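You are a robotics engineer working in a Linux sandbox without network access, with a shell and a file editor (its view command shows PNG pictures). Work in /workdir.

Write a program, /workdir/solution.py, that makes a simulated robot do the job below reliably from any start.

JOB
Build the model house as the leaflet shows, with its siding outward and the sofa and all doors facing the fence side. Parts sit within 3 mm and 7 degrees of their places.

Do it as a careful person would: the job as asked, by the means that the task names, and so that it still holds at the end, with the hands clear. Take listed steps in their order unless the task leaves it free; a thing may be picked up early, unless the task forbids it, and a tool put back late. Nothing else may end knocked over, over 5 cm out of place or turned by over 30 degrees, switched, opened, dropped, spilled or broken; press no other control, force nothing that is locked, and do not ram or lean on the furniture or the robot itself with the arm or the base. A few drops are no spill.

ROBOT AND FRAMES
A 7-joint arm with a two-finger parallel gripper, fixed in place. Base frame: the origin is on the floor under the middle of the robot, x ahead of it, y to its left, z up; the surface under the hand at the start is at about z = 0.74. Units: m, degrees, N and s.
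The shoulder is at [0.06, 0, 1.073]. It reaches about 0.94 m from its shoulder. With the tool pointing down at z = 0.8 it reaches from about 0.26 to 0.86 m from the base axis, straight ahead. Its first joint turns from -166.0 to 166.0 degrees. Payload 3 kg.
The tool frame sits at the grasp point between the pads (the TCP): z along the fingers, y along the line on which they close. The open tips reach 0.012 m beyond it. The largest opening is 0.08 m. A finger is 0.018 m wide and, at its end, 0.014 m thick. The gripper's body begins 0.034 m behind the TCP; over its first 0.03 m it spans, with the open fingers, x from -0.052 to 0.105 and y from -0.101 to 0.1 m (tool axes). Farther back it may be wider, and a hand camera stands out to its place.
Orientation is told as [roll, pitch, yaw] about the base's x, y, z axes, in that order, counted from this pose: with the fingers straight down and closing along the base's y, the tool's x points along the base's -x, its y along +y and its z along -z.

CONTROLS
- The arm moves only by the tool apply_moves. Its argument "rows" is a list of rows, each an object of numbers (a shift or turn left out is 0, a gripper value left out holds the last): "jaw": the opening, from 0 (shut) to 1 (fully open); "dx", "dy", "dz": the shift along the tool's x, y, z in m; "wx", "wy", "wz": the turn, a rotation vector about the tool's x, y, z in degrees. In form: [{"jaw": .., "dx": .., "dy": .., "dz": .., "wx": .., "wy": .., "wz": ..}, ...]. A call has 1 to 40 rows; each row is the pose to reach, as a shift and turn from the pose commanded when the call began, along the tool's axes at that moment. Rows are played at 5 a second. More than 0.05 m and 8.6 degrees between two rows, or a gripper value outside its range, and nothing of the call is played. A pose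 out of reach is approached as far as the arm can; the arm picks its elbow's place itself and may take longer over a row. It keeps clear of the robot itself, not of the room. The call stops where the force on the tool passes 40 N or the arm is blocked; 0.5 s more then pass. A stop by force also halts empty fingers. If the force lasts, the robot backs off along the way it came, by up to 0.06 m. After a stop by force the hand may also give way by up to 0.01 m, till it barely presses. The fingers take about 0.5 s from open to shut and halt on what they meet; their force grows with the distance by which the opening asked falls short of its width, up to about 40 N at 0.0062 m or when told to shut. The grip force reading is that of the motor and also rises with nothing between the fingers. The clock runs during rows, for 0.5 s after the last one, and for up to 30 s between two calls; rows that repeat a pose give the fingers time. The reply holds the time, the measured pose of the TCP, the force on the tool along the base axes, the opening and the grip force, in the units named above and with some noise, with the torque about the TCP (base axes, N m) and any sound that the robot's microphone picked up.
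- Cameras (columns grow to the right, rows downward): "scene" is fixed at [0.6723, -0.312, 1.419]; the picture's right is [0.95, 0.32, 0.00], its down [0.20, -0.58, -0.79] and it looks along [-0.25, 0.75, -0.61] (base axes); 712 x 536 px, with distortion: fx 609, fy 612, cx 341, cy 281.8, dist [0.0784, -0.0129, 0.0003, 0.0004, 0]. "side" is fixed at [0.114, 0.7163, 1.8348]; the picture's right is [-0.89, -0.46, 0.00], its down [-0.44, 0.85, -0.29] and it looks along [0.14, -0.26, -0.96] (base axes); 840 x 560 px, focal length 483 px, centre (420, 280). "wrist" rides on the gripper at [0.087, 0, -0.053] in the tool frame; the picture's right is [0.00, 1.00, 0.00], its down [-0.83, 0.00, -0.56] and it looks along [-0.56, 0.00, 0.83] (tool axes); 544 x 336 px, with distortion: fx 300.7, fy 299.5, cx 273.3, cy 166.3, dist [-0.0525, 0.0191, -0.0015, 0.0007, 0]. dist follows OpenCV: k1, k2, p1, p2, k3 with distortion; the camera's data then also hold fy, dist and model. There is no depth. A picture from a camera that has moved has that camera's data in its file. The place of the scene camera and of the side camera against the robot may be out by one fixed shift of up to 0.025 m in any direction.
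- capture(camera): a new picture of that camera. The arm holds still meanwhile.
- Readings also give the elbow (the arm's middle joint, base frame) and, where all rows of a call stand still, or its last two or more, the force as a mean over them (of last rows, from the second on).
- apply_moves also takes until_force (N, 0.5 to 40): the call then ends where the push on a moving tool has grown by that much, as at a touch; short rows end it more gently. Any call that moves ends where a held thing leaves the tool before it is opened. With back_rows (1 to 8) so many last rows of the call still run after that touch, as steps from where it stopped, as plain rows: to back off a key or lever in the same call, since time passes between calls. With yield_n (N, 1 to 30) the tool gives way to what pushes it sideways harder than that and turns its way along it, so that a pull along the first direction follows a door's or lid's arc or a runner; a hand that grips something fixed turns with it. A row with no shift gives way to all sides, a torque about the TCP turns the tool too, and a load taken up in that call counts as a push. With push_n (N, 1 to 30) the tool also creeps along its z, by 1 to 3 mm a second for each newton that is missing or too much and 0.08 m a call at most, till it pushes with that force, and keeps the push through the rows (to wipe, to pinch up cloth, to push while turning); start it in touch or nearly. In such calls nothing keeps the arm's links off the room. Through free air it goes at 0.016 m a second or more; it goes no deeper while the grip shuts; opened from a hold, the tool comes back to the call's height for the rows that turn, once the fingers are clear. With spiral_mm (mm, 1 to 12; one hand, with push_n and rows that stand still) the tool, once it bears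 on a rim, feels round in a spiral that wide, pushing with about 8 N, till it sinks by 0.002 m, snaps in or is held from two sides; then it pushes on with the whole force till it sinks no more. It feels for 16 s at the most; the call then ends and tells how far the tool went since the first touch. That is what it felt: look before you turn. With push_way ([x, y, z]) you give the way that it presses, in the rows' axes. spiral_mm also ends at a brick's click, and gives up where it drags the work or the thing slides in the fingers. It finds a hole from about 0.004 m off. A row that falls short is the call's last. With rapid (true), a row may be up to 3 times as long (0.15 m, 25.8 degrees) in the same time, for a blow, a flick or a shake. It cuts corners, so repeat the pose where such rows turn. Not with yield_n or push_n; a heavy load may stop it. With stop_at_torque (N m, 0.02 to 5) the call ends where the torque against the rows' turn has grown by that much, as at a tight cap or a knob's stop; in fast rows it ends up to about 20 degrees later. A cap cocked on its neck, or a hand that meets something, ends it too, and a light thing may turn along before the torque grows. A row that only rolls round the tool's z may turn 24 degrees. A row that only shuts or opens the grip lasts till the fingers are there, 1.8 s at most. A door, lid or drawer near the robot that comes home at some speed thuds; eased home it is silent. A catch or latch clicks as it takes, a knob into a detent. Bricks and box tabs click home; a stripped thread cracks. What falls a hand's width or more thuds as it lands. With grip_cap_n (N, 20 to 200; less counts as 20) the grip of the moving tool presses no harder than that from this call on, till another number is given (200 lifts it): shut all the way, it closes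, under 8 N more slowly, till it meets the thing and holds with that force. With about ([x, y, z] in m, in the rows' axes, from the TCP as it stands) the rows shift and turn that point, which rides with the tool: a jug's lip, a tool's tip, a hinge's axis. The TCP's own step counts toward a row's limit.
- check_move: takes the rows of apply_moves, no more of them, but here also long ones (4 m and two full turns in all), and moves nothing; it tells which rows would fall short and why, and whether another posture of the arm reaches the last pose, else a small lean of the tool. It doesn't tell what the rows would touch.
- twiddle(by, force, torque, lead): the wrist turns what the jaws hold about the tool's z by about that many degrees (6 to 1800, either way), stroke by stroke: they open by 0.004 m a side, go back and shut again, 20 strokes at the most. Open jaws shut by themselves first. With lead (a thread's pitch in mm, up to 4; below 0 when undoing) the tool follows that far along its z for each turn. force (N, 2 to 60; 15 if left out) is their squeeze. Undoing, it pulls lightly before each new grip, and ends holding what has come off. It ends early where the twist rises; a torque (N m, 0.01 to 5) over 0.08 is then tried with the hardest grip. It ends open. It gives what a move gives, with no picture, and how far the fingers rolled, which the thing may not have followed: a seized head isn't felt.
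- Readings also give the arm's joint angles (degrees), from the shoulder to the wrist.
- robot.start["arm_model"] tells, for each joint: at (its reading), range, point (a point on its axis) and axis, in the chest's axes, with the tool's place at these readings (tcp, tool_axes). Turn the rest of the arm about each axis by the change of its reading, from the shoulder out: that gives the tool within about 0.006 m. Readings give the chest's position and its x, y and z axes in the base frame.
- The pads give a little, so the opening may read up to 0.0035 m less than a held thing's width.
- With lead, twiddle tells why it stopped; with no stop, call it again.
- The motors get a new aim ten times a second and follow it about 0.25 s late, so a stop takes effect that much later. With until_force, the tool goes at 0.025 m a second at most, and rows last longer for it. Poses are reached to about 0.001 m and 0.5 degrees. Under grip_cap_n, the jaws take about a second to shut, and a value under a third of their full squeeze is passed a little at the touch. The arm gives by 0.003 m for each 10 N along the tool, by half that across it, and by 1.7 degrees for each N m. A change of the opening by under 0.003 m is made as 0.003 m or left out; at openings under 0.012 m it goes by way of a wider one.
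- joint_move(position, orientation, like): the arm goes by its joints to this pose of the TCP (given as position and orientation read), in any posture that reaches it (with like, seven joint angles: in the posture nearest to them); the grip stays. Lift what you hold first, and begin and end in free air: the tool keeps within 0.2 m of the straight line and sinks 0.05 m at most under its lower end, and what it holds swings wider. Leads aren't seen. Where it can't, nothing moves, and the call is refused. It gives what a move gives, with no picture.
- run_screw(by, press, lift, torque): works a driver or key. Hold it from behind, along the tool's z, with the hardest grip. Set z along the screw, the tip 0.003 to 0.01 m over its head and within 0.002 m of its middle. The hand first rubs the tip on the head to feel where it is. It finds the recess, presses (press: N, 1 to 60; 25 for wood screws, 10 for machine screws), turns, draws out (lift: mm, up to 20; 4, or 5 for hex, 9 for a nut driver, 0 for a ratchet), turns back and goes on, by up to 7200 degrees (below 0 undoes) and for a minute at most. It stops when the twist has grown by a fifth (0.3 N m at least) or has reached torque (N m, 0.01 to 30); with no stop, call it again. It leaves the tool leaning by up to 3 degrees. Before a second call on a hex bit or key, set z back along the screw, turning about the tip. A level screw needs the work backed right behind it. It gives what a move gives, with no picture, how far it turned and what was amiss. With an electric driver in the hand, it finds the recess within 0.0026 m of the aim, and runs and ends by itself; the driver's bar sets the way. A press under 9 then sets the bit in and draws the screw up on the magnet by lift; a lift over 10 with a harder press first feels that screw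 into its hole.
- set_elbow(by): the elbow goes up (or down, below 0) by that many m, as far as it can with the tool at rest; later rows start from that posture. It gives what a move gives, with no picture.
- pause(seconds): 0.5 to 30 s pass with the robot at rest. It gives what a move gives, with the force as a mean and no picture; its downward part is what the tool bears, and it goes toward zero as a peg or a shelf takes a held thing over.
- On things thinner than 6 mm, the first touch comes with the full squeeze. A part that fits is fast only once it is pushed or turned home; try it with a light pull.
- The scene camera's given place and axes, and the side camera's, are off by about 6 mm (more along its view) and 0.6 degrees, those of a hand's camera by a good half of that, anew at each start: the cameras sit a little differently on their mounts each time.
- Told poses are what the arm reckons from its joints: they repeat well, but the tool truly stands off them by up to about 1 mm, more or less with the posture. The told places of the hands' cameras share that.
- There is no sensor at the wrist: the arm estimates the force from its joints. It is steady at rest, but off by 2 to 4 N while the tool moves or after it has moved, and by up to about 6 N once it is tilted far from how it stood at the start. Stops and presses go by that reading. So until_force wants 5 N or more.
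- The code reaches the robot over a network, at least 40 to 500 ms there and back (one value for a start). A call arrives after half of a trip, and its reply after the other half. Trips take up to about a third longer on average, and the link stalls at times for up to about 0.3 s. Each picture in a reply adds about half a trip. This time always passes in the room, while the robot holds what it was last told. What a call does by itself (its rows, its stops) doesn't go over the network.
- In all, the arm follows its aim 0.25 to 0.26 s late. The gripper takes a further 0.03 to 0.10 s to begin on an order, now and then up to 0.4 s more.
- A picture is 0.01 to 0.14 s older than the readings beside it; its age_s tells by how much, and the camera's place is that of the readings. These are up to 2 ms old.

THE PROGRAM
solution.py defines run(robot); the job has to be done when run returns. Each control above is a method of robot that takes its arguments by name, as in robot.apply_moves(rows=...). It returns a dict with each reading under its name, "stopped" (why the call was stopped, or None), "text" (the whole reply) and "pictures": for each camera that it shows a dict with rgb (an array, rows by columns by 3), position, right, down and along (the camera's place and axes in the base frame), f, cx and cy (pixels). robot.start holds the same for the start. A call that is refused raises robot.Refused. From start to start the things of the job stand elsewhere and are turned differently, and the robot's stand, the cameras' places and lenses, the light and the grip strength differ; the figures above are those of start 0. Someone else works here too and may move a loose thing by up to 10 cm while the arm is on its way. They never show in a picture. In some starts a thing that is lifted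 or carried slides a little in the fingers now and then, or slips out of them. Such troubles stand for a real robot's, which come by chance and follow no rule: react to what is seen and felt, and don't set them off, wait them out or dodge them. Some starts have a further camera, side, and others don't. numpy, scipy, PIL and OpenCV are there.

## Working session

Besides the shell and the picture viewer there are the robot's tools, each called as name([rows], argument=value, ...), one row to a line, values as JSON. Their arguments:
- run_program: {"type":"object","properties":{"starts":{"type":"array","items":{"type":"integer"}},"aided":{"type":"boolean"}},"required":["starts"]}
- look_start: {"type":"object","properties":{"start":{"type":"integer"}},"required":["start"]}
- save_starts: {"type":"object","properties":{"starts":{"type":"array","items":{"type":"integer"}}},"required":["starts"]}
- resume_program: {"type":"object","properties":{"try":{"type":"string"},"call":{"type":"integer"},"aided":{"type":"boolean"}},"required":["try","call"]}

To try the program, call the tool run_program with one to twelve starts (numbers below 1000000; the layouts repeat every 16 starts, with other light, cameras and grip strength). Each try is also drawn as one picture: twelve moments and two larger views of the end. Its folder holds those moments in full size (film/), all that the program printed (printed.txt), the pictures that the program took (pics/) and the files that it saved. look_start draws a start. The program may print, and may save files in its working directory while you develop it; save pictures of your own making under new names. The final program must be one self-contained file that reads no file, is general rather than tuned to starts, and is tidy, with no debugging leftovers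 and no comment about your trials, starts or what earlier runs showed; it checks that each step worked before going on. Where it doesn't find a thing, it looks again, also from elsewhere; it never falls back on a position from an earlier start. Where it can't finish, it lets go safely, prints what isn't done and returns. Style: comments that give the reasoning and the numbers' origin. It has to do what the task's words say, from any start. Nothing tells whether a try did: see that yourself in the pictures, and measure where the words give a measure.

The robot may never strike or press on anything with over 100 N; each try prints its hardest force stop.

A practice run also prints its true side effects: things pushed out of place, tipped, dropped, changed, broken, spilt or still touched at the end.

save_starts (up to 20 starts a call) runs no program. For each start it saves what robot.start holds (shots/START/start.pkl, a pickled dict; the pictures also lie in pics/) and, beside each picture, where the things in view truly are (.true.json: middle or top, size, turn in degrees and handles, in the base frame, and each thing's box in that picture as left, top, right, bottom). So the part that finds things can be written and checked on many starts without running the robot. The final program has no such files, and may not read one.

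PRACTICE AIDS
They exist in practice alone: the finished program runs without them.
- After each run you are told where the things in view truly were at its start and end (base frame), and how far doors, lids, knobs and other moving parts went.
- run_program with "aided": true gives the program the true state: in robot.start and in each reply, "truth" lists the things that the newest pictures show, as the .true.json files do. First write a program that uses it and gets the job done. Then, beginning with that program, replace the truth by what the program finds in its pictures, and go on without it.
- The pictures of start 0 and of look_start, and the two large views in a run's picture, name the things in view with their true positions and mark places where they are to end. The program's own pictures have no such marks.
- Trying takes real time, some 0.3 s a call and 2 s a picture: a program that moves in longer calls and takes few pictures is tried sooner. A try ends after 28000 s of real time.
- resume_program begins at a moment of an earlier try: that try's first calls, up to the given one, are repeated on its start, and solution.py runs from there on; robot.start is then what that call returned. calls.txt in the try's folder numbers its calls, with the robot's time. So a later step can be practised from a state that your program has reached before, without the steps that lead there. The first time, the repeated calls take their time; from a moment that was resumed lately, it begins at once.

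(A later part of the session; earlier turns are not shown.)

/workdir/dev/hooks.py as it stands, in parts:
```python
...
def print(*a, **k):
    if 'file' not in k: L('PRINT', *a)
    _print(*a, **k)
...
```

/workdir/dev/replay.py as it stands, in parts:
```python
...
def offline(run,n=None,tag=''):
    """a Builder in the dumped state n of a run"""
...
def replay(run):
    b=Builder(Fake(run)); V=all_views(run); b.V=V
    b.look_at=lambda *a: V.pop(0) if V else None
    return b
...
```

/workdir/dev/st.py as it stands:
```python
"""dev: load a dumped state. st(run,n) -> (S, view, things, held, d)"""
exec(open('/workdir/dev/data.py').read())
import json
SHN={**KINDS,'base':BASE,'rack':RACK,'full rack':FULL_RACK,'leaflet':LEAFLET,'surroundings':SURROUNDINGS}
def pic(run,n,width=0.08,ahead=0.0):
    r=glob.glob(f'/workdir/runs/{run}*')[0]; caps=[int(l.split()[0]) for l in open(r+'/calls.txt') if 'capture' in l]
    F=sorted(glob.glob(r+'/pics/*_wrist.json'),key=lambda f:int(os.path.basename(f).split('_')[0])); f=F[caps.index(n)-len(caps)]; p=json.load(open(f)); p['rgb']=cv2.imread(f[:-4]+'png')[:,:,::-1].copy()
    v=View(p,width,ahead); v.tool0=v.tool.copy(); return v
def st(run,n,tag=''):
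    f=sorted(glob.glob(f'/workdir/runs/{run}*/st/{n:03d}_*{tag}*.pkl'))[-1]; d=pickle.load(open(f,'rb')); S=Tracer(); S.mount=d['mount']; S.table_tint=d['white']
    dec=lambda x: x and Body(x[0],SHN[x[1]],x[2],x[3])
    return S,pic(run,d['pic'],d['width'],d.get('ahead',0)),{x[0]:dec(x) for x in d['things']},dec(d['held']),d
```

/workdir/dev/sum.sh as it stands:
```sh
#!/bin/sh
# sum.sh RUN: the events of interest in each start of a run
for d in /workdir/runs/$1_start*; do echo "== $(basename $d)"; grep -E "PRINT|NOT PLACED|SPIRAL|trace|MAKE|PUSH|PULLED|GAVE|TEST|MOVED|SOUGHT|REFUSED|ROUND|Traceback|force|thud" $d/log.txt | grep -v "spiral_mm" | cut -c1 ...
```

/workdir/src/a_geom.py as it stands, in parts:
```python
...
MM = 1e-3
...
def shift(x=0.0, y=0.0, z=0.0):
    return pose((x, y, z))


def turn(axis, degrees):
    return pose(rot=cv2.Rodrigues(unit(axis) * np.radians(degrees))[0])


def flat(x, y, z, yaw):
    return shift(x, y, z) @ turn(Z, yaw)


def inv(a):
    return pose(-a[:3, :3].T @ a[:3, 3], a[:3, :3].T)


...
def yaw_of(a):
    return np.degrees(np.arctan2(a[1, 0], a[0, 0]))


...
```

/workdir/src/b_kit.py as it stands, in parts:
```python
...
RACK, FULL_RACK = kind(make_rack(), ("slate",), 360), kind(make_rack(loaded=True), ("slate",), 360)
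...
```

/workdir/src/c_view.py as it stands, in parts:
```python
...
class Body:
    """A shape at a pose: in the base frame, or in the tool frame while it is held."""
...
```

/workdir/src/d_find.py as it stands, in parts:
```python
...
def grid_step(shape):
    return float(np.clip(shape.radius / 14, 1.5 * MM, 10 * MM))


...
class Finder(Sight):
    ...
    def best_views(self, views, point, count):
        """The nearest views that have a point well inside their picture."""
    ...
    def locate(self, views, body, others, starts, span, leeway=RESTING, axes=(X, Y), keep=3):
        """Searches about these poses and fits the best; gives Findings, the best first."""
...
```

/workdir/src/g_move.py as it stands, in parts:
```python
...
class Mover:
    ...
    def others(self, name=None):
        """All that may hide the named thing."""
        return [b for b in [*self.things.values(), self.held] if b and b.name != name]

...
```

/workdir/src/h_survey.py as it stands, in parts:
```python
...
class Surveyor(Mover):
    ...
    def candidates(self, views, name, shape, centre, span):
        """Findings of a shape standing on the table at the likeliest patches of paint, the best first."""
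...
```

View /tmp/a.png

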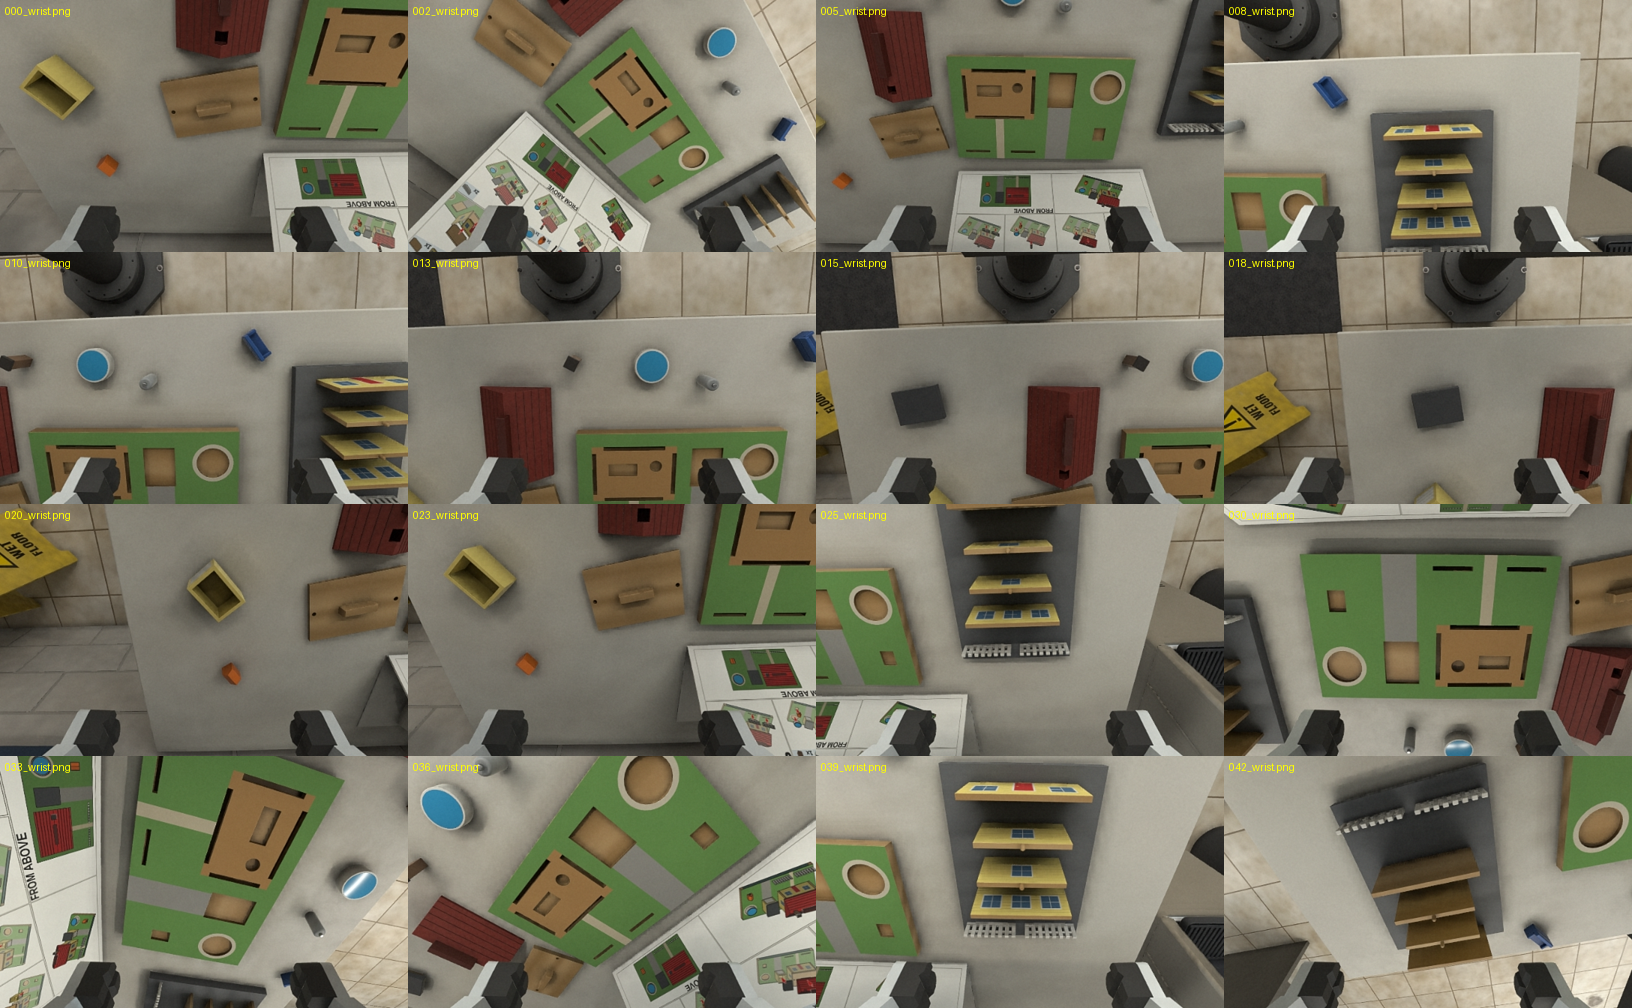

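```bash
cd /workdir && cat > /tmp/t.py <<'E'
exec(open('/workdir/dev/replay.py').read())
run='038_start246'; b=offline(run,32,'end'); V=[pic(run,int(l.split()[0]),0.08,b.d['ahead']) for l in open(f'/workdir/runs/{run}/calls.txt') if 'capture' in l]
b.views=V[:-2]; r=b.things['rack']; print(np.round(r.at[:3,3],4),yaw_of(r.at), 'true origin about',(0.4525,0.623))
del b.things['rack']
for f in b.candidates(b.views,'rack',FULL_RACK,b.things['base'].at[:2,3],0.75): print('cand',f.edges,f.paint,np.round(f.body.at[:3,3],4),yaw_of(f.body.at))
true=flat(0.4525,0.623,r.at[2,3],-90)
for vs in (b.sight.best_views(b.views,true[:3,3],3),V[-2:-1],V[-2:]):
  for way in (0,180):
    for dy in (-68,-45,0,45,68):
        at=true@shift(0,dy*MM)@turn(Z,way); f=b.sight.locate(vs,Body('rack',FULL_RACK,at),b.others('rack'),[at],10*MM)[0]; print(len(vs),way,dy,'%.2f %.2f'%(f.edges,f.paint),np.round((inv(true)@f.body.at)[:2,3]/MM))
print(FULL_RACK.radius,grid_step(FULL_RACK))
E
python /tmp/t.py; grep -h "cand rack" runs/0[23]*/log.txt | cut -d' ' -f4- | sort | awk '{print}' | head -60
```

```text
[0.498 0.622 0.757] 91.0725754070788 true origin about (0.4525, 0.623)
cand 0.7176282485573464 0.7154085 [0.497 0.622 0.758] 91.01591341020413
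3 0 -68 0.60 0.64 [  3. -45.]
3 0 -45 0.60 0.64 [  3. -45.]
3 0 0 0.76 0.83 [ 2. -0.]
3 0 45 0.62 0.77 [ 2. 45.]
3 0 68 0.56 0.70 [-1. 90.]
3 180 -68 0.57 0.65 [  3. -45.]
3 180 -45 0.57 0.65 [  3. -45.]
3 180 0 0.67 0.78 [3. 0.]
3 180 45 0.72 0.71 [ 1. 45.]
3 180 68 0.48 0.36 [ 1. 84.]
1 0 -68 0.72 0.72 [  3. -44.]
1 0 -45 0.72 0.72 [  3. -44.]
1 0 0 0.76 0.76 [-0.  0.]
1 0 45 0.46 0.63 [ 1. 45.]
1 0 68 0.36 0.32 [ 1. 51.]
1 180 -68 0.74 0.79 [ -0. -44.]
1 180 -45 0.74 0.79 [ -0. -44.]
1 180 0 0.78 0.84 [3. 1.]
1 180 45 0.60 0.65 [ 1. 45.]
1 180 68 0.48 0.47 [-1. 91.]
2 0 -68 0.62 0.48 [  3. -45.]
2 0 -45 0.62 0.48 [  3. -45.]
2 0 0 0.73 0.62 [3. 0.]
2 0 45 0.54 0.53 [ 3. 46.]
2 0 68 0.32 0.40 [ 1. 52.]
2 180 -68 0.63 0.51 [  3. -45.]
2 180 -45 0.63 0.51 [  3. -45.]
2 180 0 0.72 0.63 [3. 1.]
2 180 45 0.59 0.53 [-1. 45.]
2 180 68 0.46 0.43 [ 3. 91.]
0.156438486313311 0.01
cand rack ['e0.58 p0.79']
cand rack ['e0.61 p0.76', 'e0.60 p0.66']
cand rack ['e0.63 p0.74', 'e0.58 p0.66']
cand rack ['e0.64 p0.83', 'e0.64 p0.66']
cand rack ['e0.65 p0.81']
cand rack ['e0.66 p0.80', 'e0.55 p0.67']
cand rack ['e0.68 p0.81']
cand rack ['e0.68 p0.82']
cand rack ['e0.69 p0.82']
cand rack ['e0.69 p0.84']
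cand rack ['e0.69 p0.84']
cand rack ['e0.70 p0.81']
cand rack ['e0.70 p0.82']
cand rack ['e0.70 p0.84', 'e0.28 p0.16']
cand rack ['e0.72 p0.72']
cand rack ['e0.72 p0.80']
cand rack ['e0.73 p0.79']
cand rack ['e0.73 p0.81']
cand rack ['e0.73 p0.82']
cand rack ['e0.73 p0.83']
cand rack ['e0.73 p0.84']
cand rack ['e0.73 p0.85']
cand rack ['e0.74 p0.81']
cand rack ['e0.74 p0.82', 'e0.16 p0.26']
cand rack ['e0.74 p0.82']
cand rack ['e0.74 p0.82']
cand rack ['e0.74 p0.83']
cand rack ['e0.74 p0.84']
cand rack ['e0.75 p0.78', 'e0.23 p0.18']
cand rack ['e0.75 p0.80']
cand rack ['e0.75 p0.80']
cand rack ['e0.75 p0.81']
cand rack ['e0.75 p0.83']
cand rack ['e0.75 p0.83']
cand rack ['e0.75 p0.84']
cand rack ['e0.75 p0.84']
cand rack ['e0.76 p0.76']
cand rack ['e0.76 p0.81']
cand rack ['e0.76 p0.82']
cand rack ['e0.77 p0.73', 'e0.27 p0.18']
cand rack ['e0.77 p0.77']
cand rack ['e0.77 p0.78']
cand rack ['e0.77 p0.78']
cand rack ['e0.77 p0.79']
cand rack ['e0.77 p0.79']
cand rack ['e0.77 p0.80']
cand rack ['e0.77 p0.82']
cand rack ['e0.77 p0.83']
```

```bash
cd /workdir; ls; ls runs | tail -20; wc -l src/*; sh dev/sum.sh 038
```

```text
bak
dev
lay.py
pics
runs
shots
solution.py
src
start0
034_start234
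034_start235
034_start236
034_start237
034_start238
034_start239
035_start235
035_start237
035_start238
036_start238
037_start240
037_start241
037_start242
037_start243
037_start244
037_start245
038_start246
038_start247
038_start248
038_start249
   218 src/a_geom.py
   340 src/b_kit.py
   285 src/c_view.py
   112 src/d_find.py
   221 src/d_trace.py
   211 src/e_arm.py
   326 src/f_plan.py
    94 src/g_move.py
   218 src/h_survey.py
   201 src/h_track.py
   116 src/i_a_push.py
   318 src/i_build.py
  2660 total
== 038_start246
[31 76s cpu26] PRINT Stopped: the parts in the rack couldn't be told apart.
[32 82s cpu26] PRINT Not done: sofa, heater, left wall, right wall, door wall, window wall, garage, attic floor, garage roof, house roof, pool, doghou
== 038_start247
[42 113s cpu41] TEST SLIDE sofa 4.9
[44 116s cpu41]   see_held e0.56 p0.47 0.4 -0.0 4.1 -0.0 -0.0 -0.0 MOVED vs truth [0.4 0.  0.6] yaw -0.3 tilt 0
[62 152s cpu43] TEST SLIDE heater 4.9
[64 154s cpu44]   see_held e0.33 p0.51 1.9 -0.1 0.3 0.1 0.8 -0.0 MOVED vs truth [-0.1 -1.4  4.2] yaw 0.0 tilt 0
[84 192s cpu47] TEST SLIDE wall 2 6.7
[86 195s cpu48]   see_held e0.77 p0.69 0.0 -0.0 6.3 -0.2 0.1 0.1 MOVED vs truth [0.3 0.5 0.1] yaw -0.3 tilt 0
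[103 229s cpu50] TEST SLIDE wall 3 3.8
[105 233s cpu51]   see_held e0.66 p0.72 0.1 0.1 4.1 0.2 0.2 -0.1 MOVED vs truth [ 1.   0.3 -0.2] yaw 0.2 tilt 1
[122 269s cpu54] TEST SLIDE wall 1 5.8
[124 272s cpu55]   see_held e0.63 p0.57 -0.2 0.1 7.1 0.3 0.2 -0.2 MOVED vs truth [-0.2 -0.4 -1.5] yaw -0.7 tilt 4
[143 315s cpu61] TEST SLIDE wall 4 5.2
[145 321s cpu62]   see_held e0.82 p0.77 -0.1 -0.0 6.9 -0.0 0.0 -0.1 MOVED vs truth [ 0.2 -0.4 -0.9] yaw -0.3 tilt 4
[164 372s cpu67] TEST SLIDE garage 4.3
[166 376s cpu68]   see_held e0.59 p0.61 -0.7 -0.1 3.5 -0.1 0.5 0.2 MOVED vs truth [ 0.2  0.6 -0.8] yaw 0.5 tilt 0
[212 500s cpu100] TEST SLIDE garage roof 4.2
[216 509s cpu101]   see_held e0.50 p0.71 -0.2 -0.0 7.8 -0.0 -0.3 -0.0 MOVED vs truth [-0.2  0.7 -0.4] yaw 0.3 tilt 0
[233 544s cpu104] TEST SLIDE house roof 4.1
[235 547s cpu105]   see_held e0.71 p0.67 0.5 -0.1 2.7 -0.4 0.0 -0.1 MOVED vs truth [ 0.9 -0.3  1.9] yaw 0.5 tilt 0
[252 584s cpu110] TEST SLIDE pool 4.7
[254 588s cpu111]   see_held e0.61 p0.58 -0.9 -0.1 5.4 -0.1 -1.6 0.0 MOVED vs truth [0.5 0.6 0.1] yaw -0.0 tilt 1
[278 638s cpu114]   SPIRAL [-0.5 -2.9 -4.8] -1.7 -2.5 4.8 -0.5 -0.0 0.3
[295 676s cpu117] TEST SLIDE chimney 5.4
[314 740s cpu145] TEST SLIDE fence 1 6.8
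[359 828s cpu157] TEST SLIDE fence 2 4.1
[361 831s cpu158]   see_held e0.72 p0.73 -0.1 -0.1 4.7 0.1 -1.1 0.1 MOVED vs truth [ 0.1  0.2 -0.3] yaw -0.1 tilt 1
[378 882s cpu176] PRINT The house is built.
== 038_start248
[42 110s cpu40] TEST SLIDE sofa 4.4
[44 114s cpu40]   see_held e0.54 p0.77 -0.1 -0.0 4.1 0.0 2.9 -0.0 MOVED vs truth [0.5 0.7 0.1] yaw 0.3 tilt 1
[61 146s cpu43] TEST SLIDE heater 5.7
[63 149s cpu44]   see_held e0.70 p0.52 -0.3 -0.0 4.5 -0.0 2.3 0.0 MOVED vs truth [0.8 0.5 1.1] yaw 0.0 tilt 0
[68 166s cpu44]   SPIRAL [-0.4 -6.6 -5.9] 6.7 -1.3 5.7 0.2 -0.5 0.4
[84 195s cpu48] TEST SLIDE wall 2 6.3
[86 199s cpu49]   see_held e0.86 p0.72 -0.4 -0.0 7.0 -0.1 0.4 -0.1 MOVED vs truth [1.1 0.8 0.6] yaw -0.2 tilt 0
[122 274s cpu56] TEST SLIDE wall 1 7.0
[124 276s cpu57]   see_held e0.74 p0.64 1.0 -0.1 7.4 -0.1 1.1 -0.0 MOVED vs truth [ 1.9 -0.1  0.5] yaw -0.6 tilt 4
[129 298s cpu57]   SPIRAL [ 0.9 -0.3 -7.5] 1.0 -0.4 7.5 -0.8 2.4 0.2
[167 386s cpu69] TEST SLIDE garage 7.3
[170 393s cpu70]   see_held e0.62 p0.59 -0.1 -0.1 6.8 0.1 -0.3 0.1 MOVED vs truth [0.3 0.7 1.2] yaw 0.1 tilt 0
[197 470s cpu95] TEST SLIDE attic floor 7.0
[199 473s cpu96]   see_held e0.67 p0.84 0.2 0.0 7.0 -0.1 0.1 -0.2 MOVED vs truth [-0.3  0.5  0.2] yaw -0.1 tilt 0
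[216 513s cpu102] TEST SLIDE garage roof 6.7
[218 516s cpu103]   see_held e0.48 p0.72 0.0 -0.0 6.3 0.0 -1.1 -0.1 MOVED vs truth [0.8 0.6 0.4] yaw -0.4 tilt 0
[237 554s cpu108]   see_held e0.82 p0.68 -0.4 0.3 1.5 1.0 0.3 -0.0 MOVED vs truth [0.5 1.1 0.3] yaw -0.5 tilt 0
[254 594s cpu113] TEST SLIDE pool 7.4
[256 597s cpu114]   see_held e0.63 p0.60 -0.7 -0.1 7.5 -0.4 -0.6 -0.0 MOVED vs truth [ 0.4  1.7 -0.1] yaw 0.0 tilt 0
[275 633s cpu117] TEST SLIDE doghouse 5.4
[277 637s cpu118]   see_held e0.72 p0.51 0.1 -0.0 5.3 0.0 -0.1 -0.0 MOVED vs truth [ 0.4 -0.1  0. ] yaw 0.4 tilt 0
[282 661s cpu118]   SPIRAL [-2.2 -4.2 -5.4] -1.5 -4.5 5.4 -0.3 0.1 0.4
[283 661s cpu118]   see_held e0.52 p0.38 -0.4 -0.0 -4.6 0.0 8.9 -0.0 MOVED vs truth [-0.1  0.5  4. ] yaw 0.1 tilt 0
[287 667s cpu119]   see_held e0.73 p0.45 0.8 -0.0 4.8 -0.0 -2.9 -0.0 MOVED vs truth [ 0.3  1.  -0.8] yaw -0.4 tilt 9
[295 683s cpu120]   NOT PLACED doghouse e0.78 p0.47 v2 back-0.40 2.7 -0.4 2.5 0.2 -12.4 -0.4 vs truth [-0.1  0.8 -0. ] yaw -0.9 tilt 15
[295 683s cpu120] PRINT doghouse: it doesn't seem to sit right
[304 704s cpu131]   trace doghouse e0.85 p0.46 [0.345 0.381 0.773] up [0.24 0.   0.97] vs truth [0.8 1.2 1. ] yaw -0.0 tilt 15
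[313 737s cpu142]   trace doghouse e0.83 p0.61 [0.345 0.381 0.773] up [0.24 0.01 0.97] vs truth [0.7 1.  0.9] yaw 0.5 tilt 15
[330 783s cpu143]   SPIRAL [-1.6  0.5 -4.5] -1.5 0.8 4.5 0.1 -0.3 0.1
[353 834s cpu155] TEST SLIDE chimney 5.7
[355 837s cpu155]   see_held e0.82 p0.50 -2.3 0.1 6.4 -0.0 -0.8 0.0 MOVED vs truth [ 0.5  0.7 -0.4] yaw -0.2 tilt 1
[372 901s cpu187] TEST SLIDE fence 1 5.5
[417 1007s cpu215] TEST SLIDE fence 2 5.3
[423 1024s cpu219]   SPIRAL [-1.5 -3.8 -7.9] -1.1 3.7 8.0 0.2 0.2 1.4
[438 1079s cpu251] PRINT The house is built.
== 038_start249
[45 118s cpu39] TEST SLIDE sofa 3.6
[48 123s cpu40]   see_held e0.62 p0.57 0.2 -0.0 3.2 -0.0 2.9 0.0 MOVED vs truth [ 0.6 -0.6 -0.5] yaw -0.2 tilt 0
[65 156s cpu42] TEST SLIDE heater 6.6
[67 159s cpu43]   see_held e0.78 p0.56 -2.4 0.1 5.5 0.2 -0.7 0.1 MOVED vs truth [-1.2  0.5  0.1] yaw 0.0 tilt 0
[84 193s cpu46] TEST SLIDE wall 2 6.8
[87 199s cpu47]   see_held e0.62 p0.58 -1.4 -0.1 10.6 -0.0 0.9 -0.1 MOVED vs truth [-1.  -1.  -3.9] yaw -0.0 tilt 1
[152 336s cpu61] TEST SLIDE wall 4 6.2
[157 345s cpu63]   see_held e0.69 p0.57 0.1 -0.1 8.2 -0.2 0.2 0.1 MOVED vs truth [-0.7 -0.6 -2.1] yaw -0.3 tilt 6
[162 361s cpu64]   SPIRAL [-1.5 -0.2 -8.9] 0.4 1.5 8.9 0.4 1.5 0.4
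[163 361s cpu65]   see_held e0.78 p0.42 0.1 0.1 -2.4 0.1 -1.6 -0.0 MOVED vs truth [-0.6 -0.7  0.2] yaw -0.3 tilt 2
[168 370s cpu67]   NOT PLACED wall 4 e0.76 p0.37 v2 back-0.31 -3.5 -0.3 0.9 -0.6 0.1 -0.1 vs truth [0.3 3.1 0.4] yaw -0.1 tilt 0
[168 370s cpu67] PRINT window wall: it doesn't seem to sit right
[178 393s cpu82]   trace wall 4 e0.92 p0.72 [0.424 0.098 0.787] up [-0.01  0.    1.  ] vs truth [ 0.1  0.2 -0.2] yaw -0.1 tilt 0
[187 427s cpu96]   trace wall 4 e0.93 p0.70 [0.424 0.098 0.786] up [-0.  0.  1.] vs truth [ 0.2 -0.2 -0.7] yaw -0.1 tilt 0
[212 514s cpu118]   SPIRAL [-1.2 -0.8 -5. ] 0.7 1.2 5.0 0.1 0.1 -0.8
[300 719s cpu157] TEST SLIDE pool 7.5
[302 722s cpu158]   see_held e0.69 p0.59 -1.6 -0.0 7.0 0.1 -0.8 0.0 MOVED vs truth [-0.2  0.4 -1.1] yaw 0.0 tilt 0
[320 763s cpu161] TEST SLIDE doghouse 7.8
[324 772s cpu161]   see_held e0.56 p0.41 0.2 0.0 7.6 0.0 -5.4 -0.0 MOVED vs truth [0.6 0.3 0.4] yaw -0.4 tilt 0
[329 786s cpu162]   SPIRAL [-0.9 -0.5 -3.2] 0.1 0.9 3.2 0.4 -0.6 0.0
[366 879s cpu187] TEST SLIDE fence 2 4.0
[412 979s cpu207] TEST SLIDE fence 1 4.3
[414 982s cpu208]   see_held e0.69 p0.63 -0.6 -0.1 4.0 0.3 1.1 -0.0 MOVED vs truth [ 0.3  0.5 -0.3] yaw 0.3 tilt 1
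[431 1038s cpu231] PRINT The house is built.
```

```bash
cd /workdir; cat src/h_survey.py
```

```text
# ---------------------------------------------------------------- the survey

LIKELY, SURE = 1.0, 1.35   # of a Finding's merit: edges and paint each count up to 1
LEAD = 0.06                # what one way round must have over the other to be believed


def lawn_in(picture):
    """Roughly where a fixed camera sees the most grass green within reach, or None."""
    view = View(picture)
    red, green, blue = cv2.split(view.smooth)
    rows, columns = np.nonzero((green > 1.18 * red) & (green > 1.35 * blue) & (green > 25))
    rays = np.c_[(np.c_[columns, rows] - view.centre) / view.focal, np.ones(len(rows))] @ view.told[:3, :3].T
    points = view.told[:3, 3] + rays * (TABLE - view.told[2, 3]) / rays[:, 2:]
    points = points[np.linalg.norm(points - SHOULDER, axis=1) < 0.94]
    if len(points) < 200:
        return None
    points = points[np.linalg.norm(points - np.median(points, axis=0), axis=1) < 1.1 * BASE.radius]
    return np.percentile(points, [3, 97], axis=0).mean(0) if len(points) else None


class Surveyor(Mover):
    """Finds the things on the table with the hand camera."""

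    def __init__(self, robot):
        super().__init__(robot)
        self.views = []   # the pictures of a search that is under way
        self.slots = []   # the rack's Places, each with the longest part that it takes

    def survey(self):
        self.find_base()
        self.find_leaflet()
        self.unknown = TALLEST["part"]
        self.scan(0)
        self.calibrate()
        self.find_table()
        self.find_rack()
        for name, shape in LOOSE.items():
            self.put(self.find(name, shape))
        self.unknown, self.views = TALLEST["loose part"], []

    def add_view(self, target, distance, dip, headings):
        view = self.look_at(np.array(target), distance, dip, headings)
        self.views += [view] if view else []
        return [view] if view else []

    def find_base(self):
        hints = [lawn_in(picture) for name, picture in self.arm.robot.start["pictures"].items() if name != "wrist"]
        ahead = bearing(self.arm.at[:3, 3])
        sweep = [apply(flat(*SHOULDER[:2], TABLE, ahead + a), 0.52 * X) for a in (0, 35, -35, 70, -70)]
        for point in [h for h in hints if h is not None] + sweep:
            for aside in (25, -25):
                self.add_view(point, 0.43, 64, [bearing(point) + aside, bearing(point)])
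            self.sight.take_white(self.views)
            found = self.candidates(self.views, "base", BASE, point, 0.35)
            if found and found[0].paint > 0.5:
                body, _ = self.sight.fit(self.views, found[0].body, [], (10, 10, 10, 1, 1, 3), (12, 8, 5, 3))
                return self.put(body)
        raise Trouble("the base wasn't found")

    def find_leaflet(self):
        """It stands behind the base and faces the robot; the hand has to keep off it."""
        base = self.things["base"]
        away = base.at @ turn(Z, 0 if base.at[:2, 1] @ base.at[:2, 3] > 0 else 180)
        body, behind = Body("leaflet", LEAFLET, away), apply(away, (0, 0.22, 0.04))
        for aside in (0, 20, -20):
            starts = [away @ flat(0, 0.2, BASE.low[2], a) for a in range(-33, 34, 3)]
            found = self.sight.locate(self.views[-4:], body, [base], starts, 0.15, (5, 5, 5, 1, 1, 3))[0]
            if found.merit > LIKELY:
                return self.put(found.body)
            self.add_view(behind, 0.5, 50, [bearing(behind) + aside])
        raise Trouble("the leaflet wasn't found")

    def scan(self, aside):
        """Two rows of pictures along the table, which the leaflet stands square to."""
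        square = flat(*self.things["base"].at[:2, 3], self.table, yaw_of(self.things["leaflet"].at))
        heading = yaw_of(square) + 90 + aside
        near = [(x, -0.185, 0.35, 80) for x in (-0.33, -0.11, 0.11, 0.33, 0.5)]
        far = [(x, y, 0.38, 62) for x, y in ((0.5, 0.11), (0.3, 0.13), (-0.35, 0))]
        for x, y, distance, dip in near + far:
            point = apply(square, (x, y, 0))
            self.add_view(point, distance, dip, [heading, bearing(point)])
        self.sight.take_white(self.views)

    def calibrate(self):
        """The base seen with the hand turned all round tells where the camera really sits."""
        middle = self.things["base"].at[:3, 3]
        for aside, dip in ((150, 72), (75, 56), (-80, 56)):
            self.add_view(middle, 0.3, dip, bearing(middle) + aside * np.array([1, 0.85, 0.7]))
        base, _ = self.sight.fit(self.views, self.things["base"], self.others("base"), (10, 10, 10, 0.3, 0.3, 3),
                                 (12, 8, 5, 3, 2), calibrate=True)
        # The base leaves the camera's height open by a few mm; the fingers in the pictures settle it.
        rough, known, fits = self.sight.mount, fingers(FULL_OPENING), []
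        for nearer in (0, 2.5 * MM, -2.5 * MM):
            self.sight.mount = shift(z=nearer) @ rough
            body, _ = self.sight.fit(self.views, base, self.others("base"), (3, 3, 3, 0.2, 0.2, 1), (10, 6, 4, 2),
                                     calibrate=True, known=known)
            edges = np.mean([self.sight.quality(self.views, b, self.others(b.name))[0] for b in [body, *known]])
            fits.append((edges, body, self.sight.mount))
        edges, base, self.sight.mount = max(fits, key=lambda fit: fit[0])
        if edges < 0.5:
            raise Trouble("the camera couldn't be calibrated")
        self.table = base.at[2, 3] + BASE.low[2]
        self.put(self.standing(base))
        self.put(self.sight.fit(self.views, self.standing(self.things["leaflet"]), self.others("leaflet"),
                                RESTING, (8, 5, 3))[0])

    def find_table(self):
        """Its edges bound the search for parts, and tell where the wall and the furniture are."""
        leaflet = self.things["leaflet"].at
        starts = [leaflet @ flat(0, -0.1, 0, a) for a in np.arange(-18, 18.1, 1.5)]
        for aside in (30, -30, None):
            best, *rivals = self.sight.locate(self.views, Body("table", TABLE_TOP, leaflet), self.others(), starts,
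                                              0.2, (10, 10, 0.5, 0.05, 0.05, 1))
            # Its rim is pale on pale, so it need only stand out from the other tries.
            if best.edges > 0.4 or best.edges > 2 * max([0.1] + [rival.edges for rival in rivals]):
                self.top = best.body.moved(flat(*best.body.at[:2, 3], self.table, yaw_of(best.body.at)))
                return self.put(Body("surroundings", SURROUNDINGS, self.top.at))
            if aside:
                self.scan(aside)
        raise Trouble("the table's edges weren't found")

    def standing(self, body):
        """The body set level on the table."""
        return body.moved(flat(*body.at[:2, 3], self.table - body.shape.low[2], yaw_of(body.at)))

    def candidates(self, views, name, shape, centre, span):
        """Findings of a shape standing on the table at the likeliest patches of paint, the best first."""
        others, room, found = self.others(name), self.room(name, -1), []
        height = self.table + min(0.6 * (shape.high - shape.low)[2], 0.025)
        feet = self.sight.seeds(views, shape, height, centre, span, others) * [1, 1, 0] + self.table * Z
        if self.top:
            feet = feet[TABLE_TOP.clearance(apply(inv(self.top.at), feet - 0.01 * Z)) < 10 * MM]
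        for foot in [f for f in feet if room.gap(f[None], 5 * MM) > 4 * MM][:6]:
            near = self.sight.best_views(views, foot, 3)
            if near and not (found and found[-1].merit > SURE):
                found.append(self.sight.standing_near(near, Body(name, shape, np.eye(4)), others, self.table,
                                                      foot, 0.01 + 0.5 * shape.radius))
        return sorted(found, key=lambda f: -f.merit)

    def confirm(self, views, finding):
        """Looks closer, and at its front or back, unless a Finding is plain; gives a body or None."""
        name, shape, close = finding.body.name, finding.body.shape, []
        for look in range(3):
            middle = apply(finding.body.at, shape.middle)
            seen, lead = close + self.sight.best_views(views, middle, 2 if close else 3), np.inf
            if close:
                finding = self.sight.standing_near(seen, finding.body, self.others(name), self.table, middle,
                                                   0.005 + 0.2 * shape.radius)
            if shape.period == 360 and shape is not FULL_RACK:
                finding, rival = self.sight.either_way(seen, finding.body, self.others(name))
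                lead = finding.merit - rival.merit
            if close and finding.merit < LIKELY:
                return None
            if (finding.merit > SURE or close) and lead > LEAD / (1 + len(close)):
                return self.standing(finding.body)
            if look < 2:
                faces = yaw_of(finding.body.at) + np.array([90, -90, 60, -60, 120, -120])
                headings = faces if shape.period == 360 else bearing(middle) + np.array([0, 45, -45, 90])
                headings = sorted(headings, key=lambda h: abs(wrap(h - bearing(middle) - 30)))
                self.put(finding.body)
                close += self.add_view(middle, 0.19 + shape.radius, 50, np.roll(headings, -3 * look))
                del self.things[name]
        return None

    def find(self, name, shape):
        """Looks for a thing in the pictures so far, then in new ones from other sides."""
        for aside in (30, -30, None):
            found = self.candidates(self.views, name, shape, self.things["base"].at[:2, 3], 0.75)
            for finding in [f for f in found if f.merit > 0.8 * LIKELY][:3]:
                body = self.confirm(self.views, finding)
                if body:
                    return body
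            if aside:
                self.scan(aside)
        raise Trouble(f"the {name} wasn't found")

    def find_rack(self):
        """Finds the rack and its end with the fences, then which wall stands where and which way round."""
        self.put(self.standing(self.find("rack", FULL_RACK)))
        rack, views = self.things["rack"].at, []
        middle = apply(rack, 0.03 * Z)
        for heading in sorted(yaw_of(rack) + np.array([90, -90]), key=lambda h: abs(wrap(h - bearing(middle)))):
            views += self.add_view(middle, 0.28, 58, heading + np.array([0, 15, -15, 30, -30]))
            rack = max((self.fences_on(views, rack @ turn(Z, way)) for way in (0, 180)),
                       key=lambda found: sum(f.merit for f in found))
            self.put(rack[0].body)
            contents = rack[1:] + self.walls_on(views, rack[0].body.at)
            rack = rack[0].body.at
            if len(contents) == 6 and min(f.merit for f in contents) > LIKELY:
                for finding in contents:
                    at = flat(*finding.body.at[:2, 3], rack[2, 3], yaw_of(finding.body.at))
                    self.put(finding.body.moved(at), "rack")
                # Each slot takes a part that is no longer than the one it held, either way round.
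                self.slots = [(Place("rack", (*slot, 0, yaw), TAB_DEEP), np.ptp(f.body.shape.hull[:, 0]))
                              for slot, f in zip(RACK_FENCE_SLOTS + RACK_WALL_SLOTS, contents) for yaw in (0, 180)]
                return
        raise Trouble("the parts in the rack couldn't be told apart")

    def fences_on(self, views, at):
        """Findings of a rack about this pose and of the two fences in it."""
        views = views + self.sight.best_views(self.views, at[:3, 3], 2)
        rack = self.sight.locate(views, Body("rack", FULL_RACK, at), self.others("rack"), [at], 10 * MM)[0]
        rack.body = self.standing(rack.body)
        slots = [rack.body.at @ shift(x * MM, y * MM) for x, y in RACK_FENCE_SLOTS]
        fences = [self.sight.locate(views, Body(f"fence {k + 1}", FENCE, slot), [rack.body], [slot], 4 * MM)[0]
                  for k, slot in enumerate(slots)]
        return [Finding(Body("rack", RACK, rack.body.at), rack.edges, rack.paint), *fences]

    def walls_on(self, views, at):
        """Findings of the four walls in the rack, or none if two orders fit about as well."""
        unnamed = [Body(f"wall {k + 1}", WALLS["end wall"], at @ shift(x * MM, y * MM))
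                   for k, (x, y) in enumerate(RACK_WALL_SLOTS)]
        found = [{shape: self.sight.either_way(views, Body(wall.name, shape, wall.at), self.others() + unnamed)[0]
                  for shape in WALLS.values()} for wall in unnamed]
        wanted = [step.shape for step in STEPS if step.shape in WALLS.values()]
        orders = [[slot[shape] for slot, shape in zip(found, order)] for order in set(itertools.permutations(wanted))]
        best, rival = sorted(orders, key=lambda order: -sum(w.merit for w in order))[:2]
        return best if sum(w.merit - r.merit for w, r in zip(best, rival)) > LEAD else []
```

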